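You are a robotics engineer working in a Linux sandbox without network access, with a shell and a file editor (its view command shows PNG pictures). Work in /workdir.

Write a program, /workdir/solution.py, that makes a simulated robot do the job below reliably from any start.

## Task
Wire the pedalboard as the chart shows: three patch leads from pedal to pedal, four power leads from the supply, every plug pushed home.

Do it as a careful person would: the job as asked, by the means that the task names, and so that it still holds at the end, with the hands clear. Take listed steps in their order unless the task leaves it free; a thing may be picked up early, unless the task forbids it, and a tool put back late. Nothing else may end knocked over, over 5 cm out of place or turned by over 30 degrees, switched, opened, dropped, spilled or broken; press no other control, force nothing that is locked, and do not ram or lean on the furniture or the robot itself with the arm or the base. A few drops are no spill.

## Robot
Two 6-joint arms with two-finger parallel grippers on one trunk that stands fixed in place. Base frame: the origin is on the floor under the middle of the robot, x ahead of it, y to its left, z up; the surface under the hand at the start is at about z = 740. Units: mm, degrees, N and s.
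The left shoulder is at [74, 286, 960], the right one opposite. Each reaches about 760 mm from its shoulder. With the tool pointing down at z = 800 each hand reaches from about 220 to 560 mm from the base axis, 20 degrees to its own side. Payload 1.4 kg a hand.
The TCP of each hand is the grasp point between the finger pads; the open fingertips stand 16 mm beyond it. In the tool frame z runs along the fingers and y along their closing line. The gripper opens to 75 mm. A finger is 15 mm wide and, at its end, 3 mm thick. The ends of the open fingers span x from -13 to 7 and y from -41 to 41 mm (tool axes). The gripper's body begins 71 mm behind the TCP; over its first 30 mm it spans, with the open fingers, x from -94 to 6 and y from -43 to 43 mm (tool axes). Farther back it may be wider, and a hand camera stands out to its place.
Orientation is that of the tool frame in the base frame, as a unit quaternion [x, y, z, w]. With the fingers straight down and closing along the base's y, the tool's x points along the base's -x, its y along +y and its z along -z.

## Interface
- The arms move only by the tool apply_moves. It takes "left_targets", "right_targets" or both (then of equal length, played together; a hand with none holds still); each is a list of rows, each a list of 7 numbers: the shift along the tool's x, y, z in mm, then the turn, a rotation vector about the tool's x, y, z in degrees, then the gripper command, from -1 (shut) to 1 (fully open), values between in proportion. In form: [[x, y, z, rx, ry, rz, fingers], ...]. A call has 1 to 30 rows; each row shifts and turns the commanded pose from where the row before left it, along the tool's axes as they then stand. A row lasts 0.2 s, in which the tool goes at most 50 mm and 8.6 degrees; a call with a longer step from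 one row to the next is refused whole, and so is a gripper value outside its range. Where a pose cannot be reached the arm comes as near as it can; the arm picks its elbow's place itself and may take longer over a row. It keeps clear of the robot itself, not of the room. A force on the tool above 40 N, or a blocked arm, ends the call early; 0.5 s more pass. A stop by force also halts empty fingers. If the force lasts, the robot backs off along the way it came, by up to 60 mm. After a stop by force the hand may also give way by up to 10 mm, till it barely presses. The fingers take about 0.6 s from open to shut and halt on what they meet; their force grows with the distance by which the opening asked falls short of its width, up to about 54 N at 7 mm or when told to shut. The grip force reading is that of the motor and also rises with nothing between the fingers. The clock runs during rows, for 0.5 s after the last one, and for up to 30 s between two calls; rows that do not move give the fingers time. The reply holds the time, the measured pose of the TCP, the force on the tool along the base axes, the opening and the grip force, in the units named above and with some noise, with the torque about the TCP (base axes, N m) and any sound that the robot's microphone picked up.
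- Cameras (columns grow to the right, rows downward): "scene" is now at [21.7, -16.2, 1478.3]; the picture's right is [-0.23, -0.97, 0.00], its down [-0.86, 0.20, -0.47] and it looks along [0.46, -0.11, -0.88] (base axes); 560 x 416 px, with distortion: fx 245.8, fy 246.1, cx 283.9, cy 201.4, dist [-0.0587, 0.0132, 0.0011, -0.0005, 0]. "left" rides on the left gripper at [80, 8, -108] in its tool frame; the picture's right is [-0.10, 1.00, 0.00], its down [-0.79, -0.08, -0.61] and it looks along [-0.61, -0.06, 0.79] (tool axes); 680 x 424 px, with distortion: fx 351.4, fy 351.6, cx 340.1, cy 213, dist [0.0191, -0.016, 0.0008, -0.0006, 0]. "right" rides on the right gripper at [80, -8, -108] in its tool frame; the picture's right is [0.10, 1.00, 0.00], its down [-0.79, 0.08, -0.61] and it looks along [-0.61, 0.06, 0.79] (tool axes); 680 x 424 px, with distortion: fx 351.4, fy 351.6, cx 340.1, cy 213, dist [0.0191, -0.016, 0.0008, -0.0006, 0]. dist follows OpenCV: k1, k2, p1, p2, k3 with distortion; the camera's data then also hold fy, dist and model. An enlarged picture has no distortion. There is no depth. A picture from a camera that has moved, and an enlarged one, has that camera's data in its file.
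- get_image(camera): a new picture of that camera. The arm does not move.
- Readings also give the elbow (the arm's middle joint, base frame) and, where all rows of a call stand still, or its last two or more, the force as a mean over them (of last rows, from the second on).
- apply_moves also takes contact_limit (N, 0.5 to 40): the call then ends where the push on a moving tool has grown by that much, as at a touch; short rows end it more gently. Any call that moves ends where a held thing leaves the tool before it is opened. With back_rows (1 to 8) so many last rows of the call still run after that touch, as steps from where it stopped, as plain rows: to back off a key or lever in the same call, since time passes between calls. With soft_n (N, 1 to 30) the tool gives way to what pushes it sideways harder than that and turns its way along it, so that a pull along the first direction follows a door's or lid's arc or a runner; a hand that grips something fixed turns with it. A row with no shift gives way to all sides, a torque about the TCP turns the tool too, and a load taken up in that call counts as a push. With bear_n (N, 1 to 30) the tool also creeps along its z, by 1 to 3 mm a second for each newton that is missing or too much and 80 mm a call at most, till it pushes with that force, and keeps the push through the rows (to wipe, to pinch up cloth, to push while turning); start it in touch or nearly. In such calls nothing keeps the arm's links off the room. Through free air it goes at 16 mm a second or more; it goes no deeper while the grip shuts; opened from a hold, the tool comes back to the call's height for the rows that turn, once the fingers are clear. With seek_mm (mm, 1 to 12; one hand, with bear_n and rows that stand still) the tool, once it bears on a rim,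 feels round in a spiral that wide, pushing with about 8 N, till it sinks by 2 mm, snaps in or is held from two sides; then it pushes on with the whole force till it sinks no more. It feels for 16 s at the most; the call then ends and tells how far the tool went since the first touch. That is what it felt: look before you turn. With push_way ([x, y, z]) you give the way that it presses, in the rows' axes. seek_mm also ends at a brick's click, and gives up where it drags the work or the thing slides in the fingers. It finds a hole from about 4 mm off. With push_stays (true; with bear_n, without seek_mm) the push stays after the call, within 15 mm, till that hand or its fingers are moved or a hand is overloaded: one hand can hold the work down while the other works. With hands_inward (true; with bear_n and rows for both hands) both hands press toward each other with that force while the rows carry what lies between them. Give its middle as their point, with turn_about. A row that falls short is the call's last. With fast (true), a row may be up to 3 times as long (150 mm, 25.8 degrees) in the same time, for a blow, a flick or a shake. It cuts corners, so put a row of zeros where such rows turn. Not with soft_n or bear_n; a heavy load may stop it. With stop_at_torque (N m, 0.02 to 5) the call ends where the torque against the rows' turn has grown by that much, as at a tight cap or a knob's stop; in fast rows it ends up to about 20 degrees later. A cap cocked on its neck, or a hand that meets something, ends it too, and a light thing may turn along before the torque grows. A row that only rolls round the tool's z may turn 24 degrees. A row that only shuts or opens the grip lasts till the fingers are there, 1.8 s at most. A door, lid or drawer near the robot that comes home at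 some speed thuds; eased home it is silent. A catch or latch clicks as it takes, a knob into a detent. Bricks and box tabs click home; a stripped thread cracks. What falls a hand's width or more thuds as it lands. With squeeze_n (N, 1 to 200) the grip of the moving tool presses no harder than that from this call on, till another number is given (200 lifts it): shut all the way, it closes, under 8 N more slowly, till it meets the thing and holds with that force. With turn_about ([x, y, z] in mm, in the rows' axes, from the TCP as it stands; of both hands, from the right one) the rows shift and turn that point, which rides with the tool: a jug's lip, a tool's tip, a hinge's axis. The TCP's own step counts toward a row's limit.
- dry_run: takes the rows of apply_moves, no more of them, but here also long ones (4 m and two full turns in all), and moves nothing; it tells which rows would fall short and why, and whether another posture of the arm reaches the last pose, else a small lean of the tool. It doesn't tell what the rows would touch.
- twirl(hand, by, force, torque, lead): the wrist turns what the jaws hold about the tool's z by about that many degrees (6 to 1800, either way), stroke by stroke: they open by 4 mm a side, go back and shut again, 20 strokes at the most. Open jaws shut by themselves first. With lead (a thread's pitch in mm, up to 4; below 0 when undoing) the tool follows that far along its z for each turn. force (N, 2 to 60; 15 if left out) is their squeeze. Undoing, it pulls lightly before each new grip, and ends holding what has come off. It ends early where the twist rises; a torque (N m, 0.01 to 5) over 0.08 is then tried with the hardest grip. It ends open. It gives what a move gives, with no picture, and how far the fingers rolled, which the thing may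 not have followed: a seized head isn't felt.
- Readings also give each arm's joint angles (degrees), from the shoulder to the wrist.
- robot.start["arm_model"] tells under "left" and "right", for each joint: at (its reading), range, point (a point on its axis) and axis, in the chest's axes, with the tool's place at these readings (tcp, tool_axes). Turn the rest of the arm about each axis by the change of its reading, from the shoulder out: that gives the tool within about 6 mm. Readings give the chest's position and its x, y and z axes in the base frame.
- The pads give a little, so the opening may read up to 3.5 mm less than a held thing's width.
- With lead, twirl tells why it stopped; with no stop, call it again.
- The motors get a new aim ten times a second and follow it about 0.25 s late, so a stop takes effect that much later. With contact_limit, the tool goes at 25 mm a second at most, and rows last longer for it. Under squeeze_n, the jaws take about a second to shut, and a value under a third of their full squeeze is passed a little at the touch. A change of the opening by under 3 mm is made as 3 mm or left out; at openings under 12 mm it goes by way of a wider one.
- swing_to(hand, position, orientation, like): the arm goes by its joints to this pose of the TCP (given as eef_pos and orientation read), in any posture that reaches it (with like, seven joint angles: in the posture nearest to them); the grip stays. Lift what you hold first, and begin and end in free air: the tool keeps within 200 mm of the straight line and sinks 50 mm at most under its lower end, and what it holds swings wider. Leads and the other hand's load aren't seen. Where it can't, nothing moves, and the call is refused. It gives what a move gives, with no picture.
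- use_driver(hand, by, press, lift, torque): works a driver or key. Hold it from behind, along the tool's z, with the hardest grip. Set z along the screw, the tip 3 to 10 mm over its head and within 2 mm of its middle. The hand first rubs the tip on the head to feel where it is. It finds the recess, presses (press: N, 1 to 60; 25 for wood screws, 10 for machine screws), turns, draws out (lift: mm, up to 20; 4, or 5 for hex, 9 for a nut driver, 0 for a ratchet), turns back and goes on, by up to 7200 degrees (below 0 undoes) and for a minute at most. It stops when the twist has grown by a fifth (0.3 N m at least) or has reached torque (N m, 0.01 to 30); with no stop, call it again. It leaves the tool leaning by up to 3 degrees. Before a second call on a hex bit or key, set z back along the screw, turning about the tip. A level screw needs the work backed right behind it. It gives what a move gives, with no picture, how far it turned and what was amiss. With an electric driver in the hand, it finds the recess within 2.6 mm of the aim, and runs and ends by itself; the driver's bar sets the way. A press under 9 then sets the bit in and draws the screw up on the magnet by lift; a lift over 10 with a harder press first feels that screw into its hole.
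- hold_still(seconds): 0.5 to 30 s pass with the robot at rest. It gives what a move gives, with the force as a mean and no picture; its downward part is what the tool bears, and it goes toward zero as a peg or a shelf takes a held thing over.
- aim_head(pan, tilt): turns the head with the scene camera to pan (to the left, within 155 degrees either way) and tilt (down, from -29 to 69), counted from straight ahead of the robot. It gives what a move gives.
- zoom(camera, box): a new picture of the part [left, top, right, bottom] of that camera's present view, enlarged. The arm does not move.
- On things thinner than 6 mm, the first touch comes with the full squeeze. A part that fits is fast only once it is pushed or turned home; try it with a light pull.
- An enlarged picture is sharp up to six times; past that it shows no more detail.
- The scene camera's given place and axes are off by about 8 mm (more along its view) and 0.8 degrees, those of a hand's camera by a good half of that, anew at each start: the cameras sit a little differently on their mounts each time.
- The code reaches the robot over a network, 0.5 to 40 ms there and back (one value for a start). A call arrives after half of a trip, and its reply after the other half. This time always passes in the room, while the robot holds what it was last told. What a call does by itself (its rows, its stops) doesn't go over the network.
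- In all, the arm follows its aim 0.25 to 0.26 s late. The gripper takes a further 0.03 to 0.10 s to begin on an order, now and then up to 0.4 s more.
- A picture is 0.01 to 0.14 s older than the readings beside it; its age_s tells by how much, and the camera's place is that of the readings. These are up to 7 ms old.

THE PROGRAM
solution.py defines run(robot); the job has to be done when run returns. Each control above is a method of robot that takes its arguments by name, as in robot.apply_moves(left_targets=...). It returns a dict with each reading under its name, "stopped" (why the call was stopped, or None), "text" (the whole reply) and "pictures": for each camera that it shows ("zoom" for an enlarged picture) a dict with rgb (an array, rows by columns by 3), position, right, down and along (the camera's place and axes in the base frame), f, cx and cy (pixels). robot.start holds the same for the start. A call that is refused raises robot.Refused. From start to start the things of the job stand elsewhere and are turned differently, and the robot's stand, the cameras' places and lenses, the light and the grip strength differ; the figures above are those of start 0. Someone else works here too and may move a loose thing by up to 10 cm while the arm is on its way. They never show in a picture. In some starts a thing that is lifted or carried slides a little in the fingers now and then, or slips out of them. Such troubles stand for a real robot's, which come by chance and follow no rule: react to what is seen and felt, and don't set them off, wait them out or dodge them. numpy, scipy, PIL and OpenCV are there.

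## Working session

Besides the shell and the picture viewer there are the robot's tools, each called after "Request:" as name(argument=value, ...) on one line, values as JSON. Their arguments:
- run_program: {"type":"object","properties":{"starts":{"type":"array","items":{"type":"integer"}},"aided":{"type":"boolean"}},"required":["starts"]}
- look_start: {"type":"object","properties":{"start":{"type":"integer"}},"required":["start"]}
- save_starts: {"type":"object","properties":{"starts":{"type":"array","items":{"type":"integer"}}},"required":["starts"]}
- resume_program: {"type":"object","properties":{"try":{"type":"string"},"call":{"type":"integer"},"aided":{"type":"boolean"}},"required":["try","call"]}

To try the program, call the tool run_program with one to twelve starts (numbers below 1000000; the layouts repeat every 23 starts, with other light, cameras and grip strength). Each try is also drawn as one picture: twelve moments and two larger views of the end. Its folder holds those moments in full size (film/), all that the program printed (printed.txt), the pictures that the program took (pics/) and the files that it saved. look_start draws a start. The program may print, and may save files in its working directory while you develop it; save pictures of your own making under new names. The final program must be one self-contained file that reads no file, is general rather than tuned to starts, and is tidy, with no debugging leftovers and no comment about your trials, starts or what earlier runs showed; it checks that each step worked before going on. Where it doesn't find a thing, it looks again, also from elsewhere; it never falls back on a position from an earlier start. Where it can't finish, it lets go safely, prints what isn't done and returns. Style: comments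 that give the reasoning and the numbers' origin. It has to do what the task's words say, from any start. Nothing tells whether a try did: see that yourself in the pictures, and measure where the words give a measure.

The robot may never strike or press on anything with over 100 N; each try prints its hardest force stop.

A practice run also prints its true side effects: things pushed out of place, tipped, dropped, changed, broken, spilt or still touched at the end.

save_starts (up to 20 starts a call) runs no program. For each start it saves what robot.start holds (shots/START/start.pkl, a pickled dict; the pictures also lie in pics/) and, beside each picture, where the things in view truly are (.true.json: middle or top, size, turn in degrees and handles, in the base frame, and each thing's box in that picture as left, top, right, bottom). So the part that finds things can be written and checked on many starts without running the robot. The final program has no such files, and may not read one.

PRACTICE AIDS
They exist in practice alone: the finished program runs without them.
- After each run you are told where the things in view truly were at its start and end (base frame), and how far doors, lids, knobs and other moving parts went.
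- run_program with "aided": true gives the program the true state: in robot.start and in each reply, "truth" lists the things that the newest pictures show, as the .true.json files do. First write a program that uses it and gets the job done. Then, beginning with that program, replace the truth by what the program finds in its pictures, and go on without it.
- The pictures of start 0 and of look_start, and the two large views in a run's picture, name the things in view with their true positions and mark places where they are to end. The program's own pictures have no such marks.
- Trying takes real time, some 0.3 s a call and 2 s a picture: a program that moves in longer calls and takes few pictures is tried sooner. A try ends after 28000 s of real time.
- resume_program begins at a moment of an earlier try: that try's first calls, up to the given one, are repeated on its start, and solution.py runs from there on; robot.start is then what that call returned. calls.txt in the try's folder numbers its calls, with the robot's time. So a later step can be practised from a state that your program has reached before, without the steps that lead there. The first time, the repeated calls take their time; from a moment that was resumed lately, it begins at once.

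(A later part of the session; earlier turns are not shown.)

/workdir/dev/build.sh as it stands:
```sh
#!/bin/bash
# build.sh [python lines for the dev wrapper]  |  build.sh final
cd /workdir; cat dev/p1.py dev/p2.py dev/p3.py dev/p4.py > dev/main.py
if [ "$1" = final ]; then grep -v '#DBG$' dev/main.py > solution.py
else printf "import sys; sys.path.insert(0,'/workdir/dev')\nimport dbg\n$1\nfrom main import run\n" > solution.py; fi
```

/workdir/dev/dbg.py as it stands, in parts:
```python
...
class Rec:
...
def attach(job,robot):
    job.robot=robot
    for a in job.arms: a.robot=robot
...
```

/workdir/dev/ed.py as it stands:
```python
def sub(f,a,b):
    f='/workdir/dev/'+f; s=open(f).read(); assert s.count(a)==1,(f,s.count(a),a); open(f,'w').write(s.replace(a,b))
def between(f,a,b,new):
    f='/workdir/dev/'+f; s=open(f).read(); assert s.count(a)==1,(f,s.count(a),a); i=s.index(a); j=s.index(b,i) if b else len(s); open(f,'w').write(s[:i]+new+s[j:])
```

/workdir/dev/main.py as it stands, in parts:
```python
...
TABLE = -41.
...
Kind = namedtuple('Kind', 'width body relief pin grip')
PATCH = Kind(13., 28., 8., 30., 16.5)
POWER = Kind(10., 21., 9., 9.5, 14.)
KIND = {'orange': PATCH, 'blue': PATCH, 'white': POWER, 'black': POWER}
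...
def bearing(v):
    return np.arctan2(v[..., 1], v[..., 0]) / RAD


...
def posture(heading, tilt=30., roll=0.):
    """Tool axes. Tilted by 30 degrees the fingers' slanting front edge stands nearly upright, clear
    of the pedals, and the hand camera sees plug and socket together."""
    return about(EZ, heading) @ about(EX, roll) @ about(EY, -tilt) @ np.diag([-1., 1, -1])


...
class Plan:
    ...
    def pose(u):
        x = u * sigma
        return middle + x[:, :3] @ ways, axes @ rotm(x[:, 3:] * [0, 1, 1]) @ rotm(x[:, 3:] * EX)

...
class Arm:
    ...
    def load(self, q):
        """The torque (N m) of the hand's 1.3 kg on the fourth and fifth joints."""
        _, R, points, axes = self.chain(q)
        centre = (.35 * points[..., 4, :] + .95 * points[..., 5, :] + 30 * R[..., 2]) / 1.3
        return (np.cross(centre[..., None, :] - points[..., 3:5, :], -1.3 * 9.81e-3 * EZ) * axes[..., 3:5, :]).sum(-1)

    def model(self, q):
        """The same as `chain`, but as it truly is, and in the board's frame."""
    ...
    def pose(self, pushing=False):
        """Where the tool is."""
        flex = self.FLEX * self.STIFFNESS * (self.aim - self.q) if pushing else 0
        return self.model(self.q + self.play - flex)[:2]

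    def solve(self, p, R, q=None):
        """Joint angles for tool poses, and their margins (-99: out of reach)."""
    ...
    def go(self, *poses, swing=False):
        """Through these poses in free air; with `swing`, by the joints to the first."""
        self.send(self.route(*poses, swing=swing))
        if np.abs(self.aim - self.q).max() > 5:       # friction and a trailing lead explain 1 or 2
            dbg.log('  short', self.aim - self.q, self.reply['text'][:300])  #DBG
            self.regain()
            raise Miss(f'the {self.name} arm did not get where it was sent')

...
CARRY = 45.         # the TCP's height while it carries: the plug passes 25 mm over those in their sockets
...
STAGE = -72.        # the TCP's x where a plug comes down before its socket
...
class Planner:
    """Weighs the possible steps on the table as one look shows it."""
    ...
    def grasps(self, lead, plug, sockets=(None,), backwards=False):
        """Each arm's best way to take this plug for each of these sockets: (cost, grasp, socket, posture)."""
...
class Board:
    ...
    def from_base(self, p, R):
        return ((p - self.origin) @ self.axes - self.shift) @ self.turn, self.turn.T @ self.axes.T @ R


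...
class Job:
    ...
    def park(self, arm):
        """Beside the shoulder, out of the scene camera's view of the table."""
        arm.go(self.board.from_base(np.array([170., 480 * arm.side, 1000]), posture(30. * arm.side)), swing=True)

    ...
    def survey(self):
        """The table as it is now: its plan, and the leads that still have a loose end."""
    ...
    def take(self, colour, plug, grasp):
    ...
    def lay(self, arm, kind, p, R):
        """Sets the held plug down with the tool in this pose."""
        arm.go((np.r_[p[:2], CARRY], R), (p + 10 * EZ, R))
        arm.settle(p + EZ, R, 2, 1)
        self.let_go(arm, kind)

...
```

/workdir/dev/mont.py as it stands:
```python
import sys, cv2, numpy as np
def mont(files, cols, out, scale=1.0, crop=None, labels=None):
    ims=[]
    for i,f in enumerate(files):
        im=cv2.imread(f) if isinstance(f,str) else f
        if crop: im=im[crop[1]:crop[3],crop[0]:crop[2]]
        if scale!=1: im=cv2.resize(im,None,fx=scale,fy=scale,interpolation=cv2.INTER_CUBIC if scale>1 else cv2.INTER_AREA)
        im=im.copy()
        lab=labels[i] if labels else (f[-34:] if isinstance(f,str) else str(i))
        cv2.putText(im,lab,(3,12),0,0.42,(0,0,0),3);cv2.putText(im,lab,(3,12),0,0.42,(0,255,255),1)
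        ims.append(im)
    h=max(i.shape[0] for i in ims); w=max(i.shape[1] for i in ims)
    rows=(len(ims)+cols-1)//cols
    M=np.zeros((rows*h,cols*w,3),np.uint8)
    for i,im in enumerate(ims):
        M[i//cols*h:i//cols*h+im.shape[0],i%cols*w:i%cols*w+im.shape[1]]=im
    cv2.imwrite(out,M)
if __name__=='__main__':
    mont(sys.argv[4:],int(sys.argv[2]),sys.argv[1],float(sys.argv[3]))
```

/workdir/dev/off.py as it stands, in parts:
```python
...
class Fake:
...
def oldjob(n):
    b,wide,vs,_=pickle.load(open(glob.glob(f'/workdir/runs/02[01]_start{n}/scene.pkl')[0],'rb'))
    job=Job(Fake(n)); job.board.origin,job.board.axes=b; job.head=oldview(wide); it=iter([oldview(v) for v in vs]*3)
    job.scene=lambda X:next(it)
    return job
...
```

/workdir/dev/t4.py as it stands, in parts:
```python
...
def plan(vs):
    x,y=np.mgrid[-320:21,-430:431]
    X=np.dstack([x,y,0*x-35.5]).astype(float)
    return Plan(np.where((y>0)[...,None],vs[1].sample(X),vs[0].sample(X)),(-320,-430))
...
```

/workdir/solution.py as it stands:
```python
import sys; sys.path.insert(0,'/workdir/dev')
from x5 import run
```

```bash
cd /workdir/runs; for s in 0 1; do grep -E "^ step|hover|  hold \[|  down|  grip|pushed" 036_start$s/log.txt | awk '/^ step/{c=$3; for(i=1;i<=NF;i++) if($i=="left"||$i=="right") a=$i" "$(i+1)" "$(i+3); n=0; z=""; next} /hover/{split($0,b," z "); split(b[2],bb," "); z=bb[1]" pitch "bb[3]; next} /grip/{g=$2" "$3" "$4" "$5; next} /hold/{n++; if(n<=2&&z!="") print (n==1? c" "a" z "z" grip "g"\n" : "") "      "$2,$3,$4,$5,$6,$7; next}' ; done | paste - - - | cut -c1-190 | sed 's/  */ /g'
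```

```text
orange left (0.00 20.00 z -1.87 pitch -1.0 grip 12.10 [0.7 1.3 1.5]	 [1.7 0.4 -1.8] [-0.5 -0.9 0.2]	 [-3.4 -0.8 2.1] [-0.1 2.3 -0.0]
orange left (16.00 20.00 z 1.08 pitch 8.4 grip 12.10 [-0.2 -1.0 -0.1]	 [-0.0 -0.3 0.3] [-0.9 -1.7 0.4]	 [-1.1 0.3 -0.7] [0.4 -0.9 -0.3]
orange right (0.00 30.00 z -1.04 pitch -0.5 grip 11.90 [-0.1 -0.2 1.2]	 [-0.3 0.2 0.4] [0.1 0.7 0.2]	 [1.1 -1.2 0.7] [0.1 -0.4 -0.1]
orange right (-8.00 20.00 z 1.06 pitch 7.8 grip 12.20 [1.2 1.5 0.1]	 [-1.5 -1.6 0.9] [-4.6 -0.1 0.3]	 [-0.2 1.6 0.3] [-4.0 0.0 0.2]
blue right (16.00 20.00 z -0.52 pitch 0.7 grip 12.10 [0.2 -0.5 0.8]	 [1.7 0.3 -0.9] [0.3 -0.7 0.3]	 [0.0 -0.3 1.0] [-0.1 0.7 -0.2]
blue right (0.00 30.00 z 1.11 pitch 0.5 grip 12.20 [-0.1 0.8 0.9]	 [-0.3 -2.0 0.7] [-0.8 -0.6 0.6]	 [0.9 2.3 0.3] [-0.5 -1.2 -0.2]
black right (0.00 30.00 z 0.93 pitch -1.1 grip 9.00 [0.0 0.9 -0.4]	 [1.9 0.2 -1.2] [-0.5 -0.5 0.2]	 [2.1 0.1 0.4] [0.7 -0.9 -0.3]
black right (0.00 30.00 z 2.26 pitch -0.1 grip 9.00 [0.4 -1.1 -0.0]	 [0.1 -1.1 -1.0] [-2.0 -1.1 1.1]	 [-0.2 1.6 1.3] [-0.7 -1.6 -0.4]
white right (0.00 30.00 z 2.60 pitch -0.4 grip 8.80 [0.6 -0.9 -0.7]	 [1.6 0.2 -1.5] [2.1 -2.4 0.2]	 [2.4 0.2 -0.2] [2.1 0.2 -0.7]
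white right (0.00 30.00 z 3.69 pitch 0.7 grip 9.40 [-0.8 1.5 -1.2]	 [3.9 -0.6 -3.2] [-0.5 -2.1 0.7]	 [1.6 0.9 -1.3] [-0.2 -6.9 -0.4]
white right (16.00 30.00 z 2.59 pitch 0.3 grip 8.80 [-1.6 1.6 -0.0]	 [2.3 0.6 -0.2] [-0.3 -0.2 0.3]	orange left (0.00 30.00 z -1.37 pitch -0.3 grip 11.80 [0.5 -0.4 0.9]
 [0.2 -0.2 0.2] [-0.6 0.7 -0.1]	 [-1.6 -0.3 0.6] [0.0 0.0 -0.3]	orange left (8.00 20.00 z 1.35 pitch 8.6 grip 12.20 [-0.2 -0.8 -0.1]
 [-0.6 -1.9 0.3] [3.2 -1.2 -0.1]	 [-1.4 1.8 -0.6] [3.0 -0.4 0.0]	orange right (0.00 30.00 z -0.76 pitch -0.2 grip 12.20 [-1.9 2.9 1.5]
 [2.7 -1.3 -0.8] [-0.2 -1.3 0.3]	 [-1.9 0.9 1.0] [-0.4 1.1 0.6]	orange right (-8.00 20.00 z 2.52 pitch 8.6 grip 12.20 [-1.5 -0.1 0.8]
 [0.9 -1.2 -1.0] [-1.7 -1.9 0.4]	 [1.3 0.7 -0.3] [-1.3 -0.5 0.1]	blue right (0.00 20.00 z -0.61 pitch 0.1 grip 12.50 [-0.4 1.9 1.4]
 [0.2 0.6 0.5] [-0.8 -1.4 -0.4]	 [1.1 -0.7 0.2] [0.1 2.2 0.3]	blue right (-8.00 30.00 z 1.12 pitch 0.6 grip 12.20 [0.0 1.8 1.4]
 [1.5 -0.9 0.3] [-2.5 -3.3 1.0]	 [-1.9 0.8 0.8] [0.4 2.8 0.0]	black right (0.00 30.00 z 1.60 pitch 0.0 grip 9.10 [-0.1 -0.2 0.7]
 [1.2 0.6 -0.0] [-0.1 -1.8 0.1]	 [1.9 -0.7 -0.9] [0.4 -0.2 0.3]	black left (-16.00 30.00 z 2.04 pitch -2.2 grip 9.50 [0.8 0.0 1.2]
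 [0.5 0.1 -0.4] [-1.2 0.8 -0.4]	 [-2.6 -0.6 0.7] [-1.9 0.7 -0.0]	black left (0.00 30.00 z 1.58 pitch -1.3 grip 9.10 [0.4 0.7 -0.2]
 [1.5 -0.3 -1.0] [-0.0 -1.5 -0.1]	 [-0.9 -0.0 -0.4] [2.0 0.8 0.2]	black right (16.00 30.00 z 1.43 pitch -0.5 grip 9.50 [-0.8 0.7 0.8]
 [1.5 0.7 -0.8] [1.3 -2.6 0.4]	 [0.3 -0.7 0.9] [-0.6 1.1 0.8]	white right (0.00 30.00 z 3.80 pitch 0.9 grip 8.70 [0.4 0.1 -0.4]
 [2.9 -0.4 -1.8] [0.5 -2.7 0.8]	 [-0.0 -0.3 0.2] [0.9 1.1 -0.1]	white right (0.00 30.00 z 3.69 pitch 0.1 grip 9.50 [-0.4 2.0 -2.2]
 [1.7 -0.9 -2.0] [-1.9 -5.2 0.9]	 [0.3 0.1 0.1] [0.8 -0.0 0.8]	
```

```bash
cd /workdir/dev; cat > t15.py <<'E'
from off import *
main.board_shift=lambda v,r:(np.zeros(3),0.)
dbg.log=lambda *a:None
ims=[];D={}
for n in range(23):
    job=oldjob(n); plan,leads=job.survey(); D[n]=(plan,leads,job.board)
    im=plan.rgb[...,::-1].copy()
    def px(P): return np.int32((np.array(P)[...,:2]-plan.low)[...,::-1])
    t=np.linspace(0,np.pi,30)
    for c,w,r,col in ((190,24,105,(0,140,255)),(-190,24,105,(0,140,255)),(0,106,135,(255,120,0))):
        cv2.polylines(im,[px(np.c_[-35-(r-35)*np.sin(t),c+w*np.cos(t)])],False,col,1)
    for bx in (227,):
        P=job.board.from_base(np.array([[bx,-600,740],[bx,600,740.]]),np.eye(3))[0]; cv2.polylines(im,[px(P)],False,(0,0,255),1)
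    ims.append(cv2.resize(im[::-1,::-1],None,fx=.55,fy=.55,interpolation=cv2.INTER_AREA))
pickle.dump(D,open('lay.pkl','wb'))
mont(ims,4,'m1.png',labels=[str(n) for n in range(23)])
E
time python3 t15.py
```

```text
real	0m43.208s
user	0m41.510s
sys	0m1.812s
```

View /workdir/dev/m1.png

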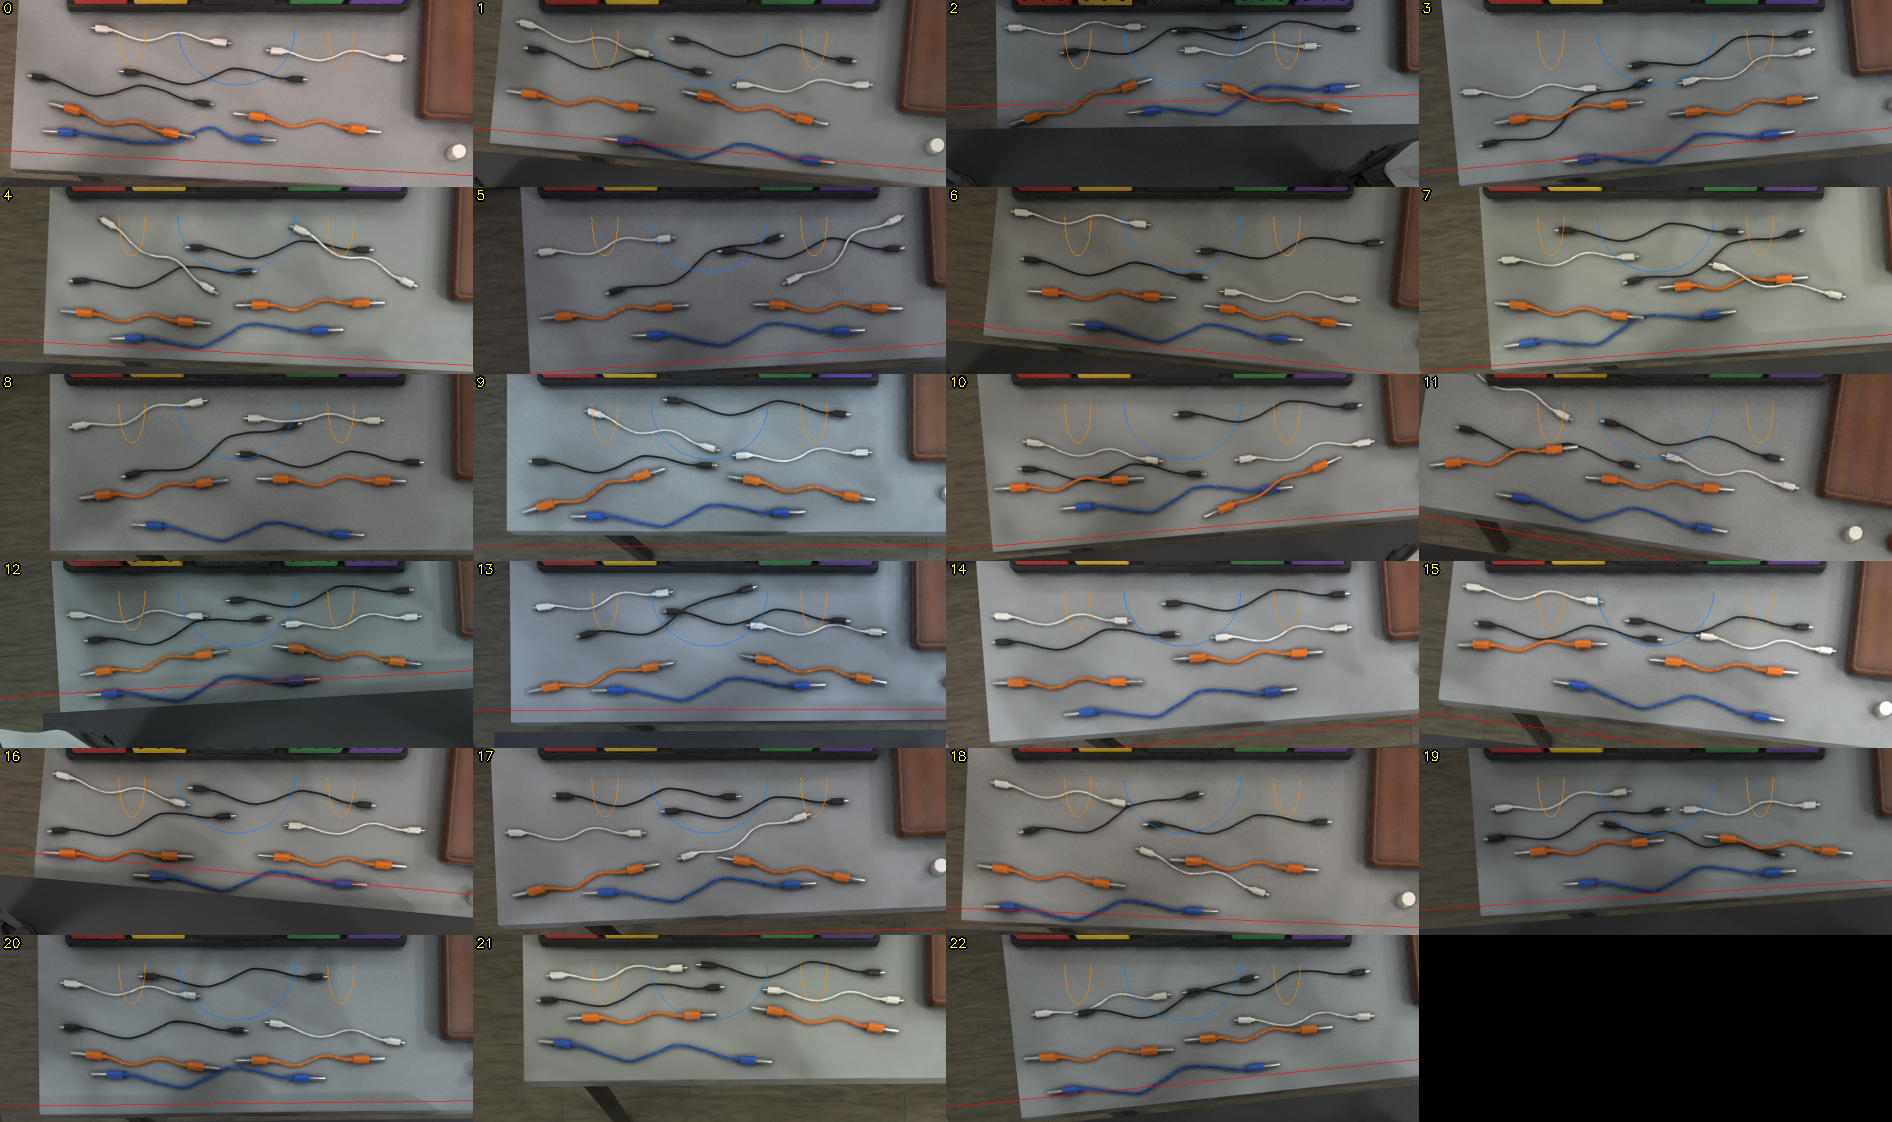

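```bash
cd /workdir/dev; python3 - <<'E'
from ed import *
sub('p1.py','POWER = Kind(10., 21., 9., 9.5, 14.)','POWER = Kind(10.3, 21.5, 9., 9.5, 14.3)')
E
cat > x6.py <<'E'
import numpy as np, pickle, dbg, cv2
from main import *
def run(robot):
    dbg.ON=True; dbg.F=open('log.txt','w')
    job,dbg.CALLS[0]=pickle.load(open('/workdir/runs/036_start0/ck027.pkl','rb')); dbg.attach(job,dbg.Rec(robot))
    L,Rr=job.arms; n=[0]
    Rr.go((np.array([-130,-150,110.]),posture(90.,45.)),swing=True)
    def far(tag,colour,arm):
        r=job.robot.get_image(camera='right'); n[0]+=1; cv2.imwrite('s%02d.png'%n[0],r['pictures']['right']['rgb'][...,::-1])
        T=r['truth']; T=T['things'] if isinstance(T,dict) else T
        if n[0]==1: print(str(T)[:700])
        ps=[(job.board.from_base(np.array(t['centre']),np.eye(3))[0]) for t in T if colour in t['name'] and 'plug' in t['name']]
        print(n[0],tag,'tcp',arm.pose()[0],'lag',arm.model(arm.aim)[0]-arm.model(arm.q)[0],[p.round() for p in ps])
    for colour,ys,tops in (('black',243,(120,180,240)),('white',137,(90,140,190))):
        Rr.go((np.array([-130,-330,160.]),posture(40.,30.)),swing=True); job.park(Rr)
        plan,leads=job.survey()
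        P=Planner(job.arms,plan,leads,job.seated,job.misses)
        c,g,plug=min(((c,g,p) for l in leads if l.colour==colour for p in l.plugs for c,g,_,_ in P.grasps(l,p) if g.arm is L and p.middle[1]>150),key=lambda x:x[0])
        Rr.go((np.array([-130,-190,110.]),posture(90.,45.)),swing=True)
        hold=job.take(colour,plug,g); p,R=L.pose()
        L.go((np.r_[p[:2],CARRY],R))
        for z in tops:
            L.go((np.array([-120,ys-40.,z]),posture(0.))); far('hang %d'%z,colour,L)
        for x0,dy,h in ((-110,-60,0),(-110,-130,0),(-110,-200,0),(-130,-130,-60)):
            try:
                L.go((np.array([x0,ys+dy*.5,tops[-1]]),posture(0.)),(np.array([x0,ys+dy,tops[-1]]),posture(float(h))))
                L.go((np.array([STAGE,ys,CARRY]),posture(0.)),(np.array([-45,ys,13.]),posture(0.))); far('laid %s'%((x0,dy,h),),colour,L)
                L.go((np.array([STAGE,ys,CARRY]),posture(0.)))
            except Miss as e: print(e)
        job.lay(L,POWER,np.array([-70,ys+40.,TABLE+13]),posture(0.)); job.park(L)
E
./build.sh; echo "import sys; sys.path.insert(0,'/workdir/dev')
from x6 import run" > ../solution.py
```

```text
(no output)
```

Request:
resume_program(try="036_start0", call=27, aided=true)

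```text
start 0: the program ran to its end; ended at 175 s after 72 calls; force stops 0; side effects: none; picture: runs/038_start0/film.png
truly, at the start (base frame, mm): orange patch lead middle [298.0, 83.0, 743.0]; orange patch plug middle [319.0, 184.0, 746.0], turned -54.0 degrees; orange patch plug middle [281.0, -19.0, 747.0], turned 136.0 degrees; orange patch lead middle [313.0, -253.0, 743.0]; orange patch plug middle [321.0, -151.0, 746.0], turned -164.0 degrees; orange patch plug middle [305.0, -356.0, 746.0], turned -164.0 degrees; blue patch lead middle [276.0, 11.0, 743.0]; blue patch plug middle [274.0, 193.0, 746.0], turned 168.0 degrees; blue patch plug middle [278.0, -166.0, 746.0], turned -165.0 degrees; black power lead middle [356.0, 87.0, 742.0]; black power plug middle [372.0, 238.0, 745.0], turned -176.0 degrees; black power plug middle [340.0, -64.0, 745.0], turned -176.0 degrees; white power lead middle [441.0, -301.0, 742.0]; white power plug middle [442.0, -192.0, 745.0], turned -167.0 degrees; white power plug middle [440.0, -410.0, 745.0], turned -169.0 degrees; white power lead middle [459.0, 19.0, 742.0]
truly, at the end (base frame, mm): orange patch lead middle [298.0, 83.0, 743.0]; orange patch plug middle [318.0, 184.0, 747.0], turned -12.0 degrees; orange patch plug middle [281.0, -19.0, 747.0], turned 138.0 degrees; orange patch lead middle [313.0, -253.0, 743.0]; orange patch plug middle [321.0, -151.0, 746.0], turned -164.0 degrees; orange patch plug middle [305.0, -356.0, 746.0], turned -164.0 degrees; blue patch lead middle [276.0, 11.0, 743.0]; blue patch plug middle [274.0, 193.0, 746.0], turned 168.0 degrees; blue patch plug middle [278.0, -166.0, 746.0], turned -165.0 degrees; black power lead middle [331.0, 110.0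, 743.0]; black power plug middle [437.0, 163.0, 746.0], turned 175.0 degrees; black power plug middle [316.0, -28.0, 746.0], turned -159.0 degrees; white power lead middle [441.0, -301.0, 742.0]; white power plug middle [442.0, -192.0, 745.0], turned -167.0 degrees; white power lead middle [363.0, 7.0, 753.0]; white power plug middle [442.0, 63.0, 747.0], turned -100.0 degrees
[{'name': 'orange patch lead', 'centre': [298.0, 83.0, 743.0], 'corners': [[285.0, 12.0, 747.0], [285.0, 12.0, 747.0], [312.0, 154.0, 747.0], [312.0, 154.0, 747.0]], 'top_z': 747.0}, {'name': 'orange patch plug', 'centre': [319.0, 184.0, 746.0], 'size': [13.0, 13.0, 66.0], 'yaw': -54.0, 'tilt': 90, 'foot_top_z': [740.0, 753.0]}, {'name': 'orange patch plug', 'centre': [281.0, -19.0, 747.0], 'size': [13.0, 13.0, 66.0], 'yaw': 136.0, 'tilt': 91, 'foot_top_z': [740.0, 754.0]}, {'name': 'orange patch lead', 'centre': [313.0, -253.0, 743.0], 'corners': [[319.0, -182.0, 747.0], [308.0, -325.0, 747.0], [308.0, -325.0, 747.0], [319.0, -182.0, 747.0]], 'top_z': 747.0}, {'name': 'orange patch plug', '
1 hang 120 tcp [-122.   207.7  117.2] lag [ 2.4 -3.8  2.7] [array([-108.,  194.,  105.]), array([-166.,   33.,  -35.])]
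2 hang 180 tcp [-119.7  204.9  175.5] lag [ 0.2 -1.2  4.3] [array([-106.,  191.,  163.]), array([-167.,   32.,  -32.])]
3 hang 240 tcp [-118.6  203.3  238.3] lag [-1.4 -0.3  1.5] [array([-104.,  190.,  226.]), array([-181.,  126.,  -25.])]
4 laid (-110, -60, 0) tcp [-48.2 243.3  14.3] lag [ 2.9 -1.  -1.1] [array([-34., 229.,   3.]), array([-194.,  125.,  -35.])]
5 laid (-110, -130, 0) tcp [-48.7 241.2  13.3] lag [ 3.4  1.  -0.1] [array([-35., 227.,   1.]), array([-190.,   87.,  -36.])]
out of the left arm's reach
6 laid (-130, -130, -60) tcp [-48. 244.  15.] lag [ 2.7 -2.  -1.8] [array([-34., 230.,   3.]), array([-186.,   95.,  -35.])]
7 hang 90 tcp [-118.7  101.5   86.9] lag [-0.5 -3.7  3. ] [array([-65., -87., -36.]), array([ -79., -304.,  -36.])]
8 hang 140 tcp [-117.3   99.7  133.2] lag [-1.9 -1.9  6.6] [array([-65., -87., -36.]), array([ -79., -304.,  -36.])]
9 hang 190 tcp [-117.4   99.3  185.2] lag [-2.  -1.8  4.6] [array([-65., -87., -36.]), array([ -79., -304.,  -36.])]
10 laid (-110, -60, 0) tcp [-47.3 136.1  14.2] lag [ 1.8  0.  -1. ] [array([-65., -87., -36.]), array([ -79., -304.,  -36.])]
out of the left arm's reach
out of the left arm's reach
11 laid (-130, -130, -60) tcp [-48.2 138.8  14.4] lag [ 2.6 -2.7 -1.2] [array([-65., -87., -36.]), array([ -79., -304.,  -36.])]
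```

```bash
cd /workdir/runs/038_start0; python3 ../../dev/mont.py ../../dev/m1.png 3 0.9 s*.png film/11*.png
```

```text
(no output)
```

View /workdir/dev/m1.png

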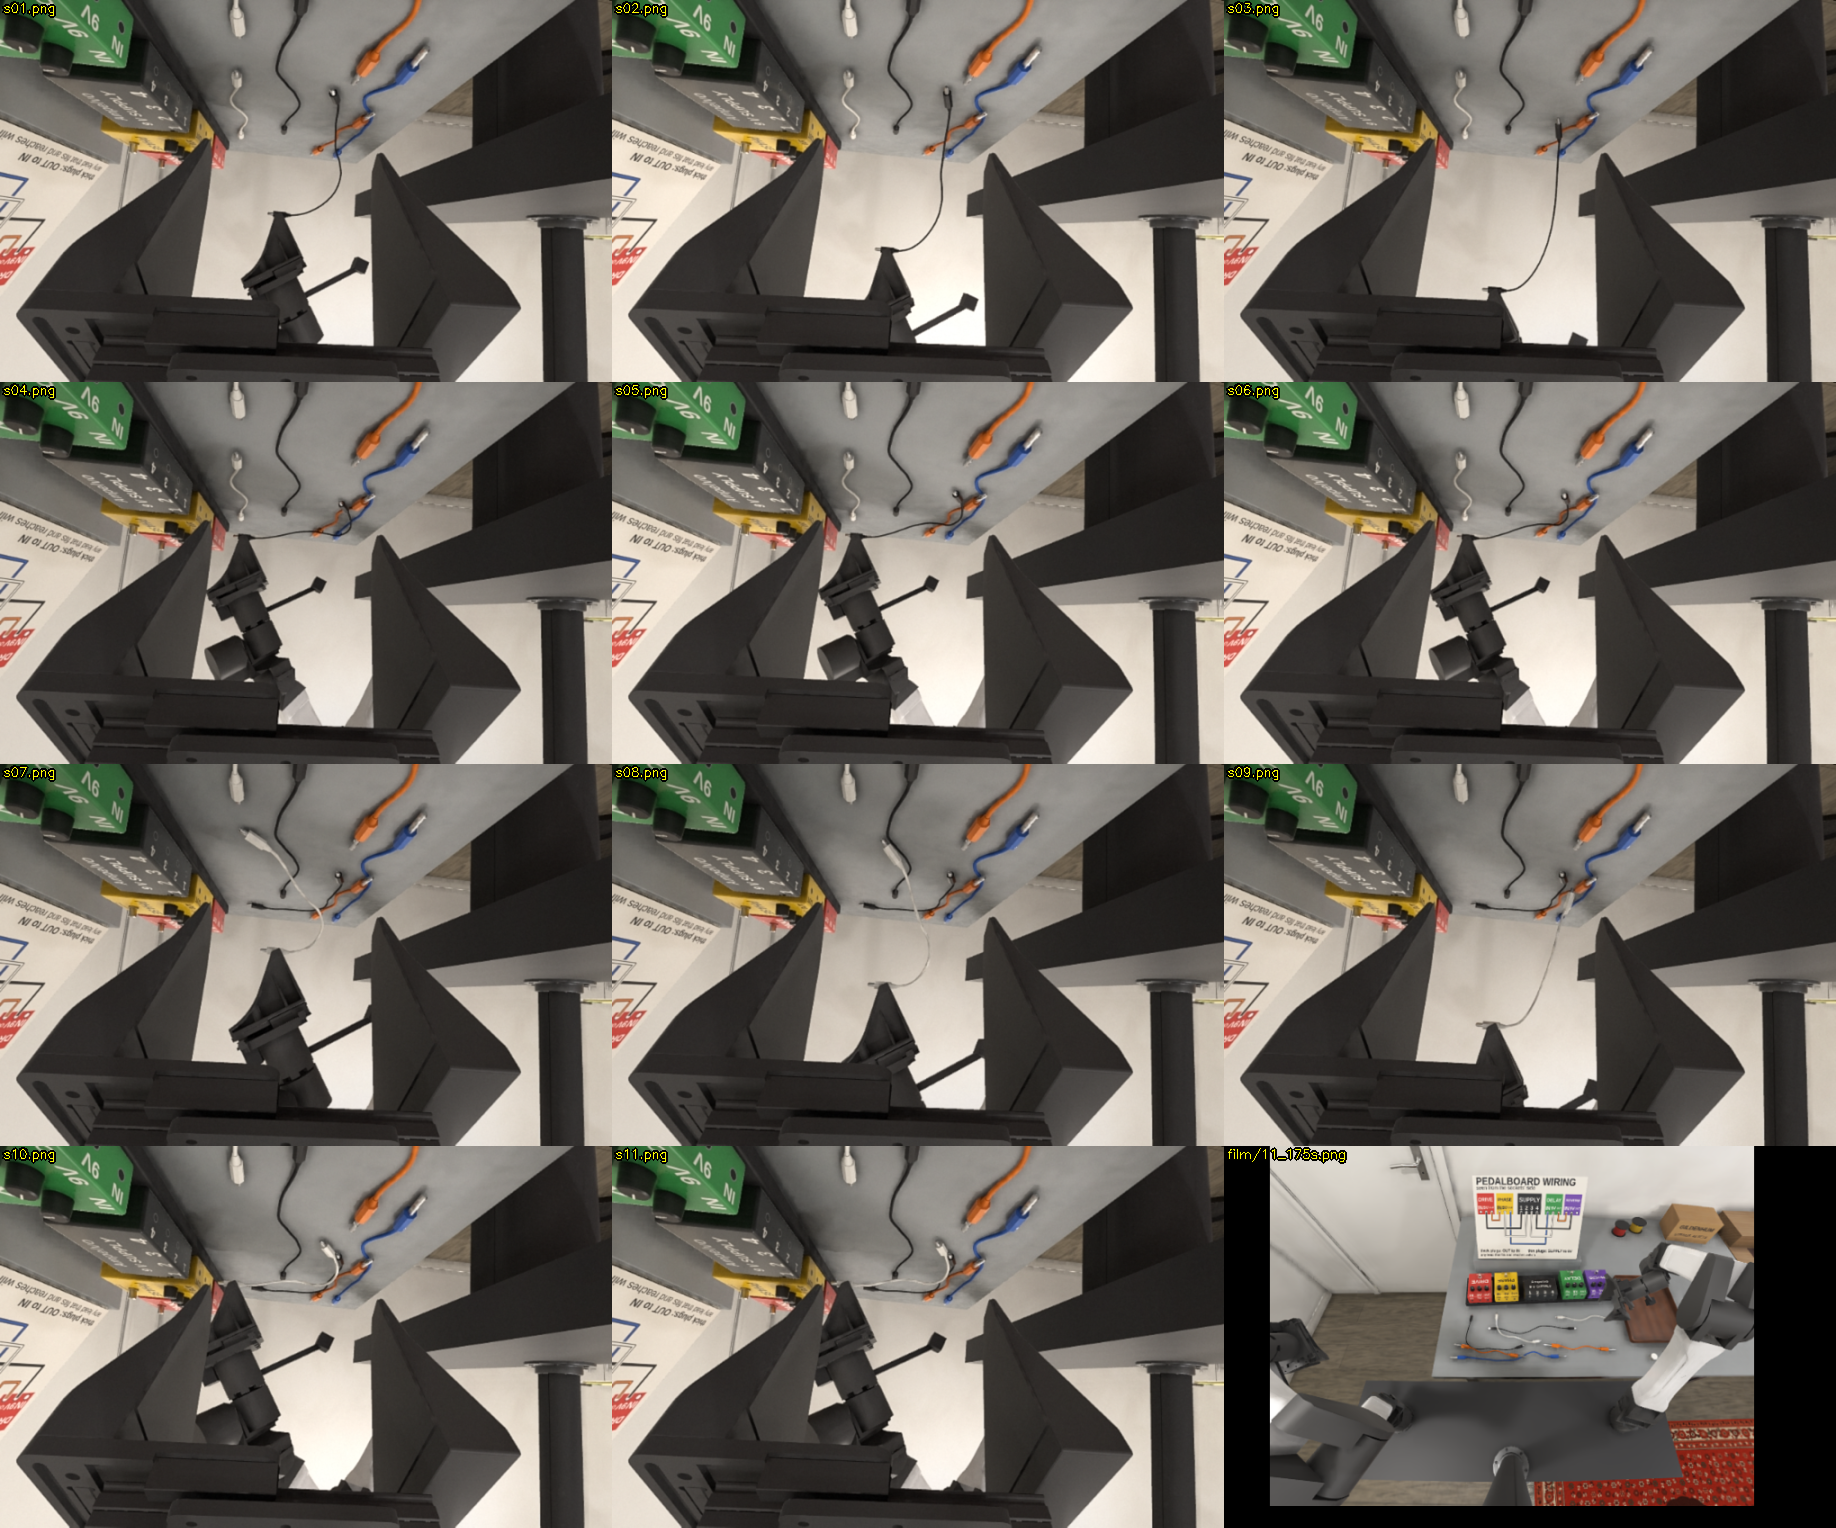

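```bash
cd /workdir/dev; grep -B1 -A2 "near ()" ../runs/036_start1/log.txt | grep "<d"; python3 - <<'E'
from off import *
ims=[];labs=[]
for f in sorted(glob.glob('/workdir/runs/036_start1/d*_hover.pkl'))[7:]:
    rgb,low,plug,near=pickle.load(open(f,'rb'))
    im=cv2.resize(rgb[::-1,::-1,::-1],None,fx=3,fy=3,interpolation=cv2.INTER_CUBIC); ims.append(im); labs.append(f[-14:-10]+' %d %s'%(plug.heading,[round(p.score,2) for p in near]))
mont(ims,5,'m1.png',labels=labs)
E
```

```text
   <d046>
   <d048>
   <d063>
   <d065>
```

View /workdir/dev/m1.png

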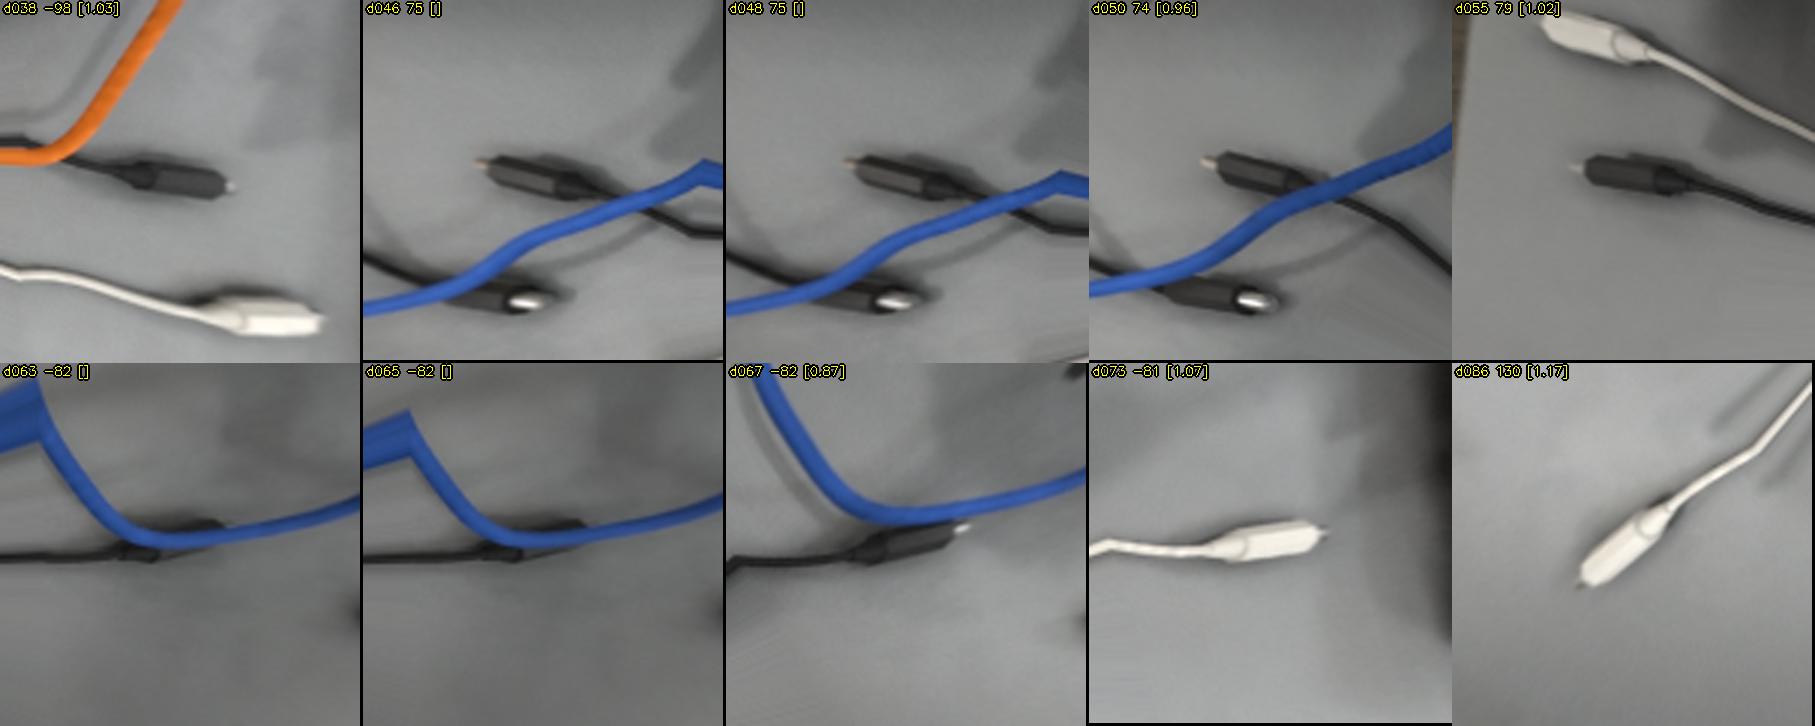

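```bash
cd /workdir/runs/036_start0; tail -12 log.txt | cut -c1-150; ls pics/*.png | tail -9; python3 ../../dev/mont.py ../../dev/m1.png 3 1.0 $(ls pics/*.png | tail -9 | head -6)
```

```text
left_ft_torque: [0.0, 0.01, -0.01]
left_gripper_width: 0.0
left_gripper_force: 0.0
left_joint angles: [-55.1, -29.8, 0.0, 120.1, 63.7, 79.3, -18.5]
left_elbow: [-3.9, 208.9, 1188
MISS the right arm did not get where it was sent
     settle [-10.0 -5.0 -22.4] [-1.1 2.3 -0.6]
== round 20 call 623 t 979.20 real 1483.02
slid None
slid None
slid None
END calls 632 t 979.20 real 1487.06 cpu 50.68
pics/677_zoom.png
pics/678_zoom.png
pics/679_scene.png
pics/680_zoom.png
pics/681_zoom.png
pics/682_scene.png
pics/683_zoom.png
pics/684_zoom.png
pics/685_scene.png
```

View /workdir/dev/m1.png

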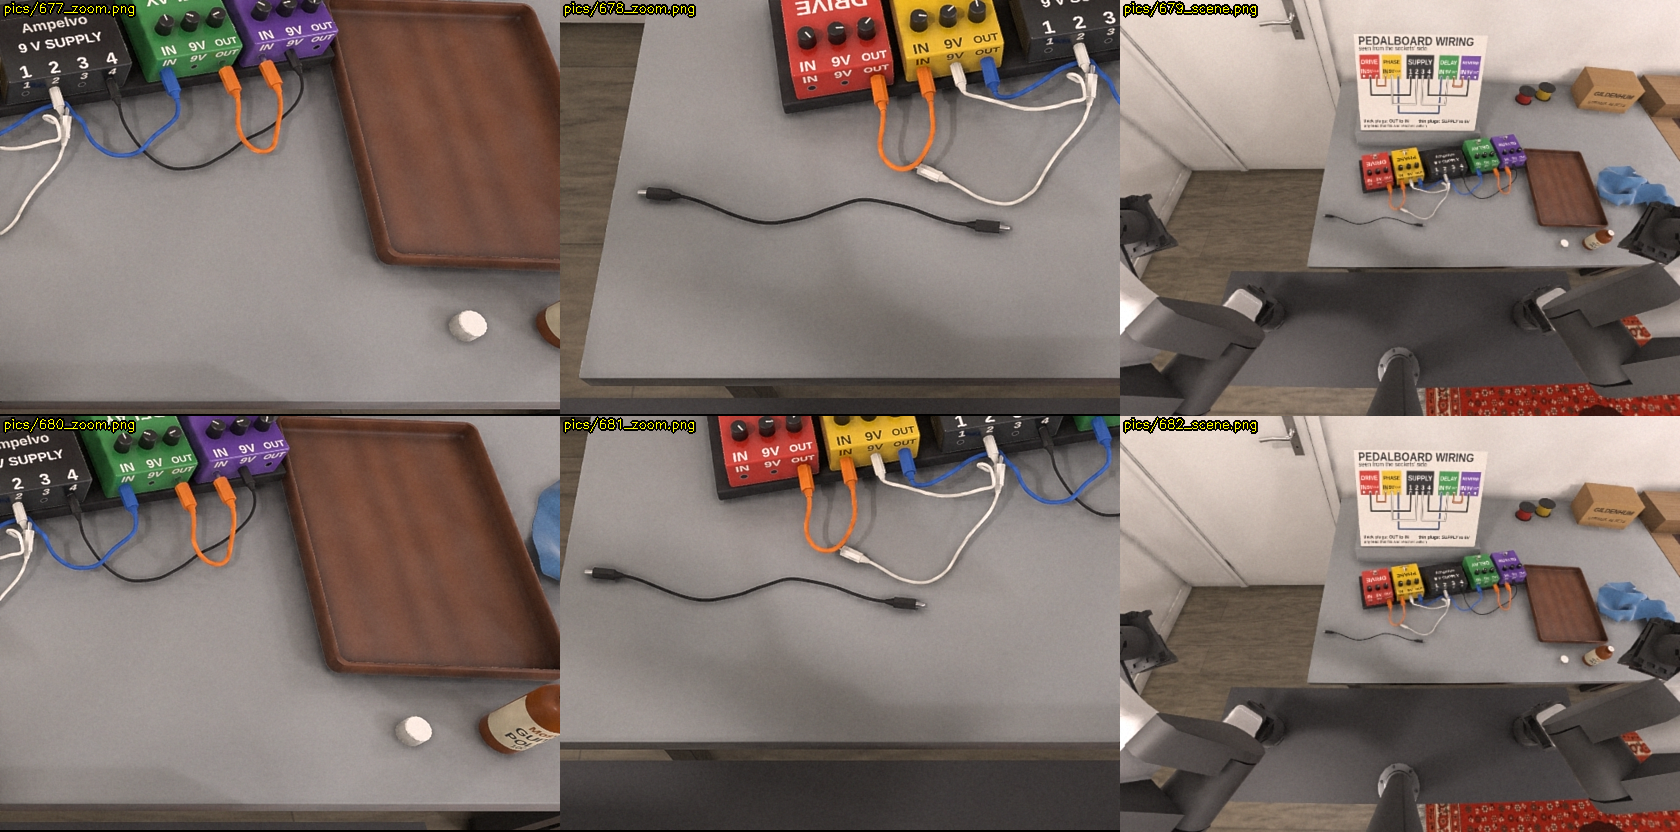

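```bash
cd /workdir/dev; cat > t16.py <<'E'
from off import *
D=pickle.load(open('lay.pkl','rb'))
for n in (2,12,1,0,9,17):
    job=Job(Fake(n)); job.board.__dict__.update(D[n][2].__dict__); a=job.arms[0]
    print(n,job.board.origin,bearing(job.board.axes[:,0]))
    for z in (199,291):
      for tilt in (30,45,60):
        print(' ',z,tilt,[ [int(m) for m in a.solve(np.array([(x,y,z) for y in (320,200,100,0,-100)],float),posture(0.,float(tilt)))[1]] for x in (-80,-130)])
E
python3 t16.py
```

```text
2 [390.5 -62.1 781. ] -1.3476791224879052
  199 30 [[41, 38, 33, 23, -99], [35, 34, 30, 22, -99]]
  199 45 [[37, 47, 48, 38, 17], [33, 44, 41, 32, 14]]
  199 60 [[23, 34, 38, 33, 31], [22, 33, 32, 30, 28]]
  291 30 [[20, 18, 11, -5, -99], [16, 14, 9, -3, -99]]
  291 45 [[36, 33, 27, 15, -99], [29, 25, 20, 10, -99]]
  291 60 [[44, 47, 38, 33, 3], [34, 38, 32, 23, -99]]
12 [429.9 152.9 781. ] -3.1448963390628855
  199 30 [[38, 43, 43, 41, 36], [36, 39, 40, 38, 35]]
  199 45 [[56, 44, 42, 48, 54], [50, 38, 36, 43, 48]]
  199 60 [[42, 29, 27, 33, 44], [39, 25, 22, 30, 38]]
  291 30 [[17, 22, 23, 20, 14], [15, 19, 20, 18, 13]]
  291 45 [[35, 40, 40, 38, 33], [29, 34, 35, 32, 27]]
  291 60 [[47, 50, 48, 54, 44], [41, 46, 41, 49, 38]]
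1 [478.2  -4.4 781. ] 5.189879908696602
  199 30 [[44, 41, 35, 24, -99], [41, 39, 34, 25, -99]]
  199 45 [[43, 51, 53, 43, 21], [37, 45, 49, 39, 21]]
  199 60 [[28, 36, 44, 38, 34], [23, 32, 38, 34, 31]]
  291 30 [[23, 20, 13, -99, -99], [21, 18, 13, -1, -99]]
  291 45 [[41, 38, 32, 20, -99], [36, 33, 28, 17, -99]]
  291 60 [[49, 56, 44, 38, 19], [43, 49, 38, 34, 14]]
0 [ 502.6 -102.2  781. ] 2.9808016305053684
  199 30 [[43, 37, 25, -99, -99], [42, 36, 27, -99, -99]]
  199 45 [[53, 56, 46, 25, -99], [45, 53, 44, 26, -99]]
  199 60 [[37, 49, 41, 37, -99], [31, 43, 37, 34, -99]]
  291 30 [[22, 14, -99, -99, -99], [21, 14, 0, -99, -99]]
  291 45 [[42, 35, 23, -99, -99], [38, 32, 22, -99, -99]]
  291 60 [[56, 49, 41, 27, -99], [52, 43, 37, 24, -99]]
9 [520.  107.2 781. ] -0.25468624489802844
  199 30 [[42, 44, 43, 38, 28], [42, 44, 43, 39, 30]]
  199 45 [[62, 55, 59, 60, 51], [53, 46, 50, 58, 50]]
  199 60 [[45, 39, 42, 53, 47], [38, 31, 34, 46, 43]]
  291 30 [[19, 23, 21, 15, -99], [21, 23, 22, 17, 4]]
  291 45 [[42, 45, 44, 39, 28], [40, 43, 42, 37, 28]]
  291 60 [[64, 58, 61, 56, 47], [57, 51, 54, 52, 43]]
17 [547.4  42.2 781. ] -1.677063567749959
  199 30 [[42, 43, 39, 31, -99], [44, 44, 41, 34, 19]]
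  199 45 [[65, 63, 63, 55, 41], [55, 53, 60, 55, 43]]
  199 60 [[47, 46, 53, 54, 46], [38, 36, 44, 49, 42]]
  291 30 [[19, 20, 15, -99, -99], [22, 23, 19, 10, -99]]
  291 45 [[44, 45, 42, 33, -99], [44, 44, 41, 34, 18]]
  291 60 [[66, 64, 65, 54, 46], [58, 56, 61, 49, 42]]
```

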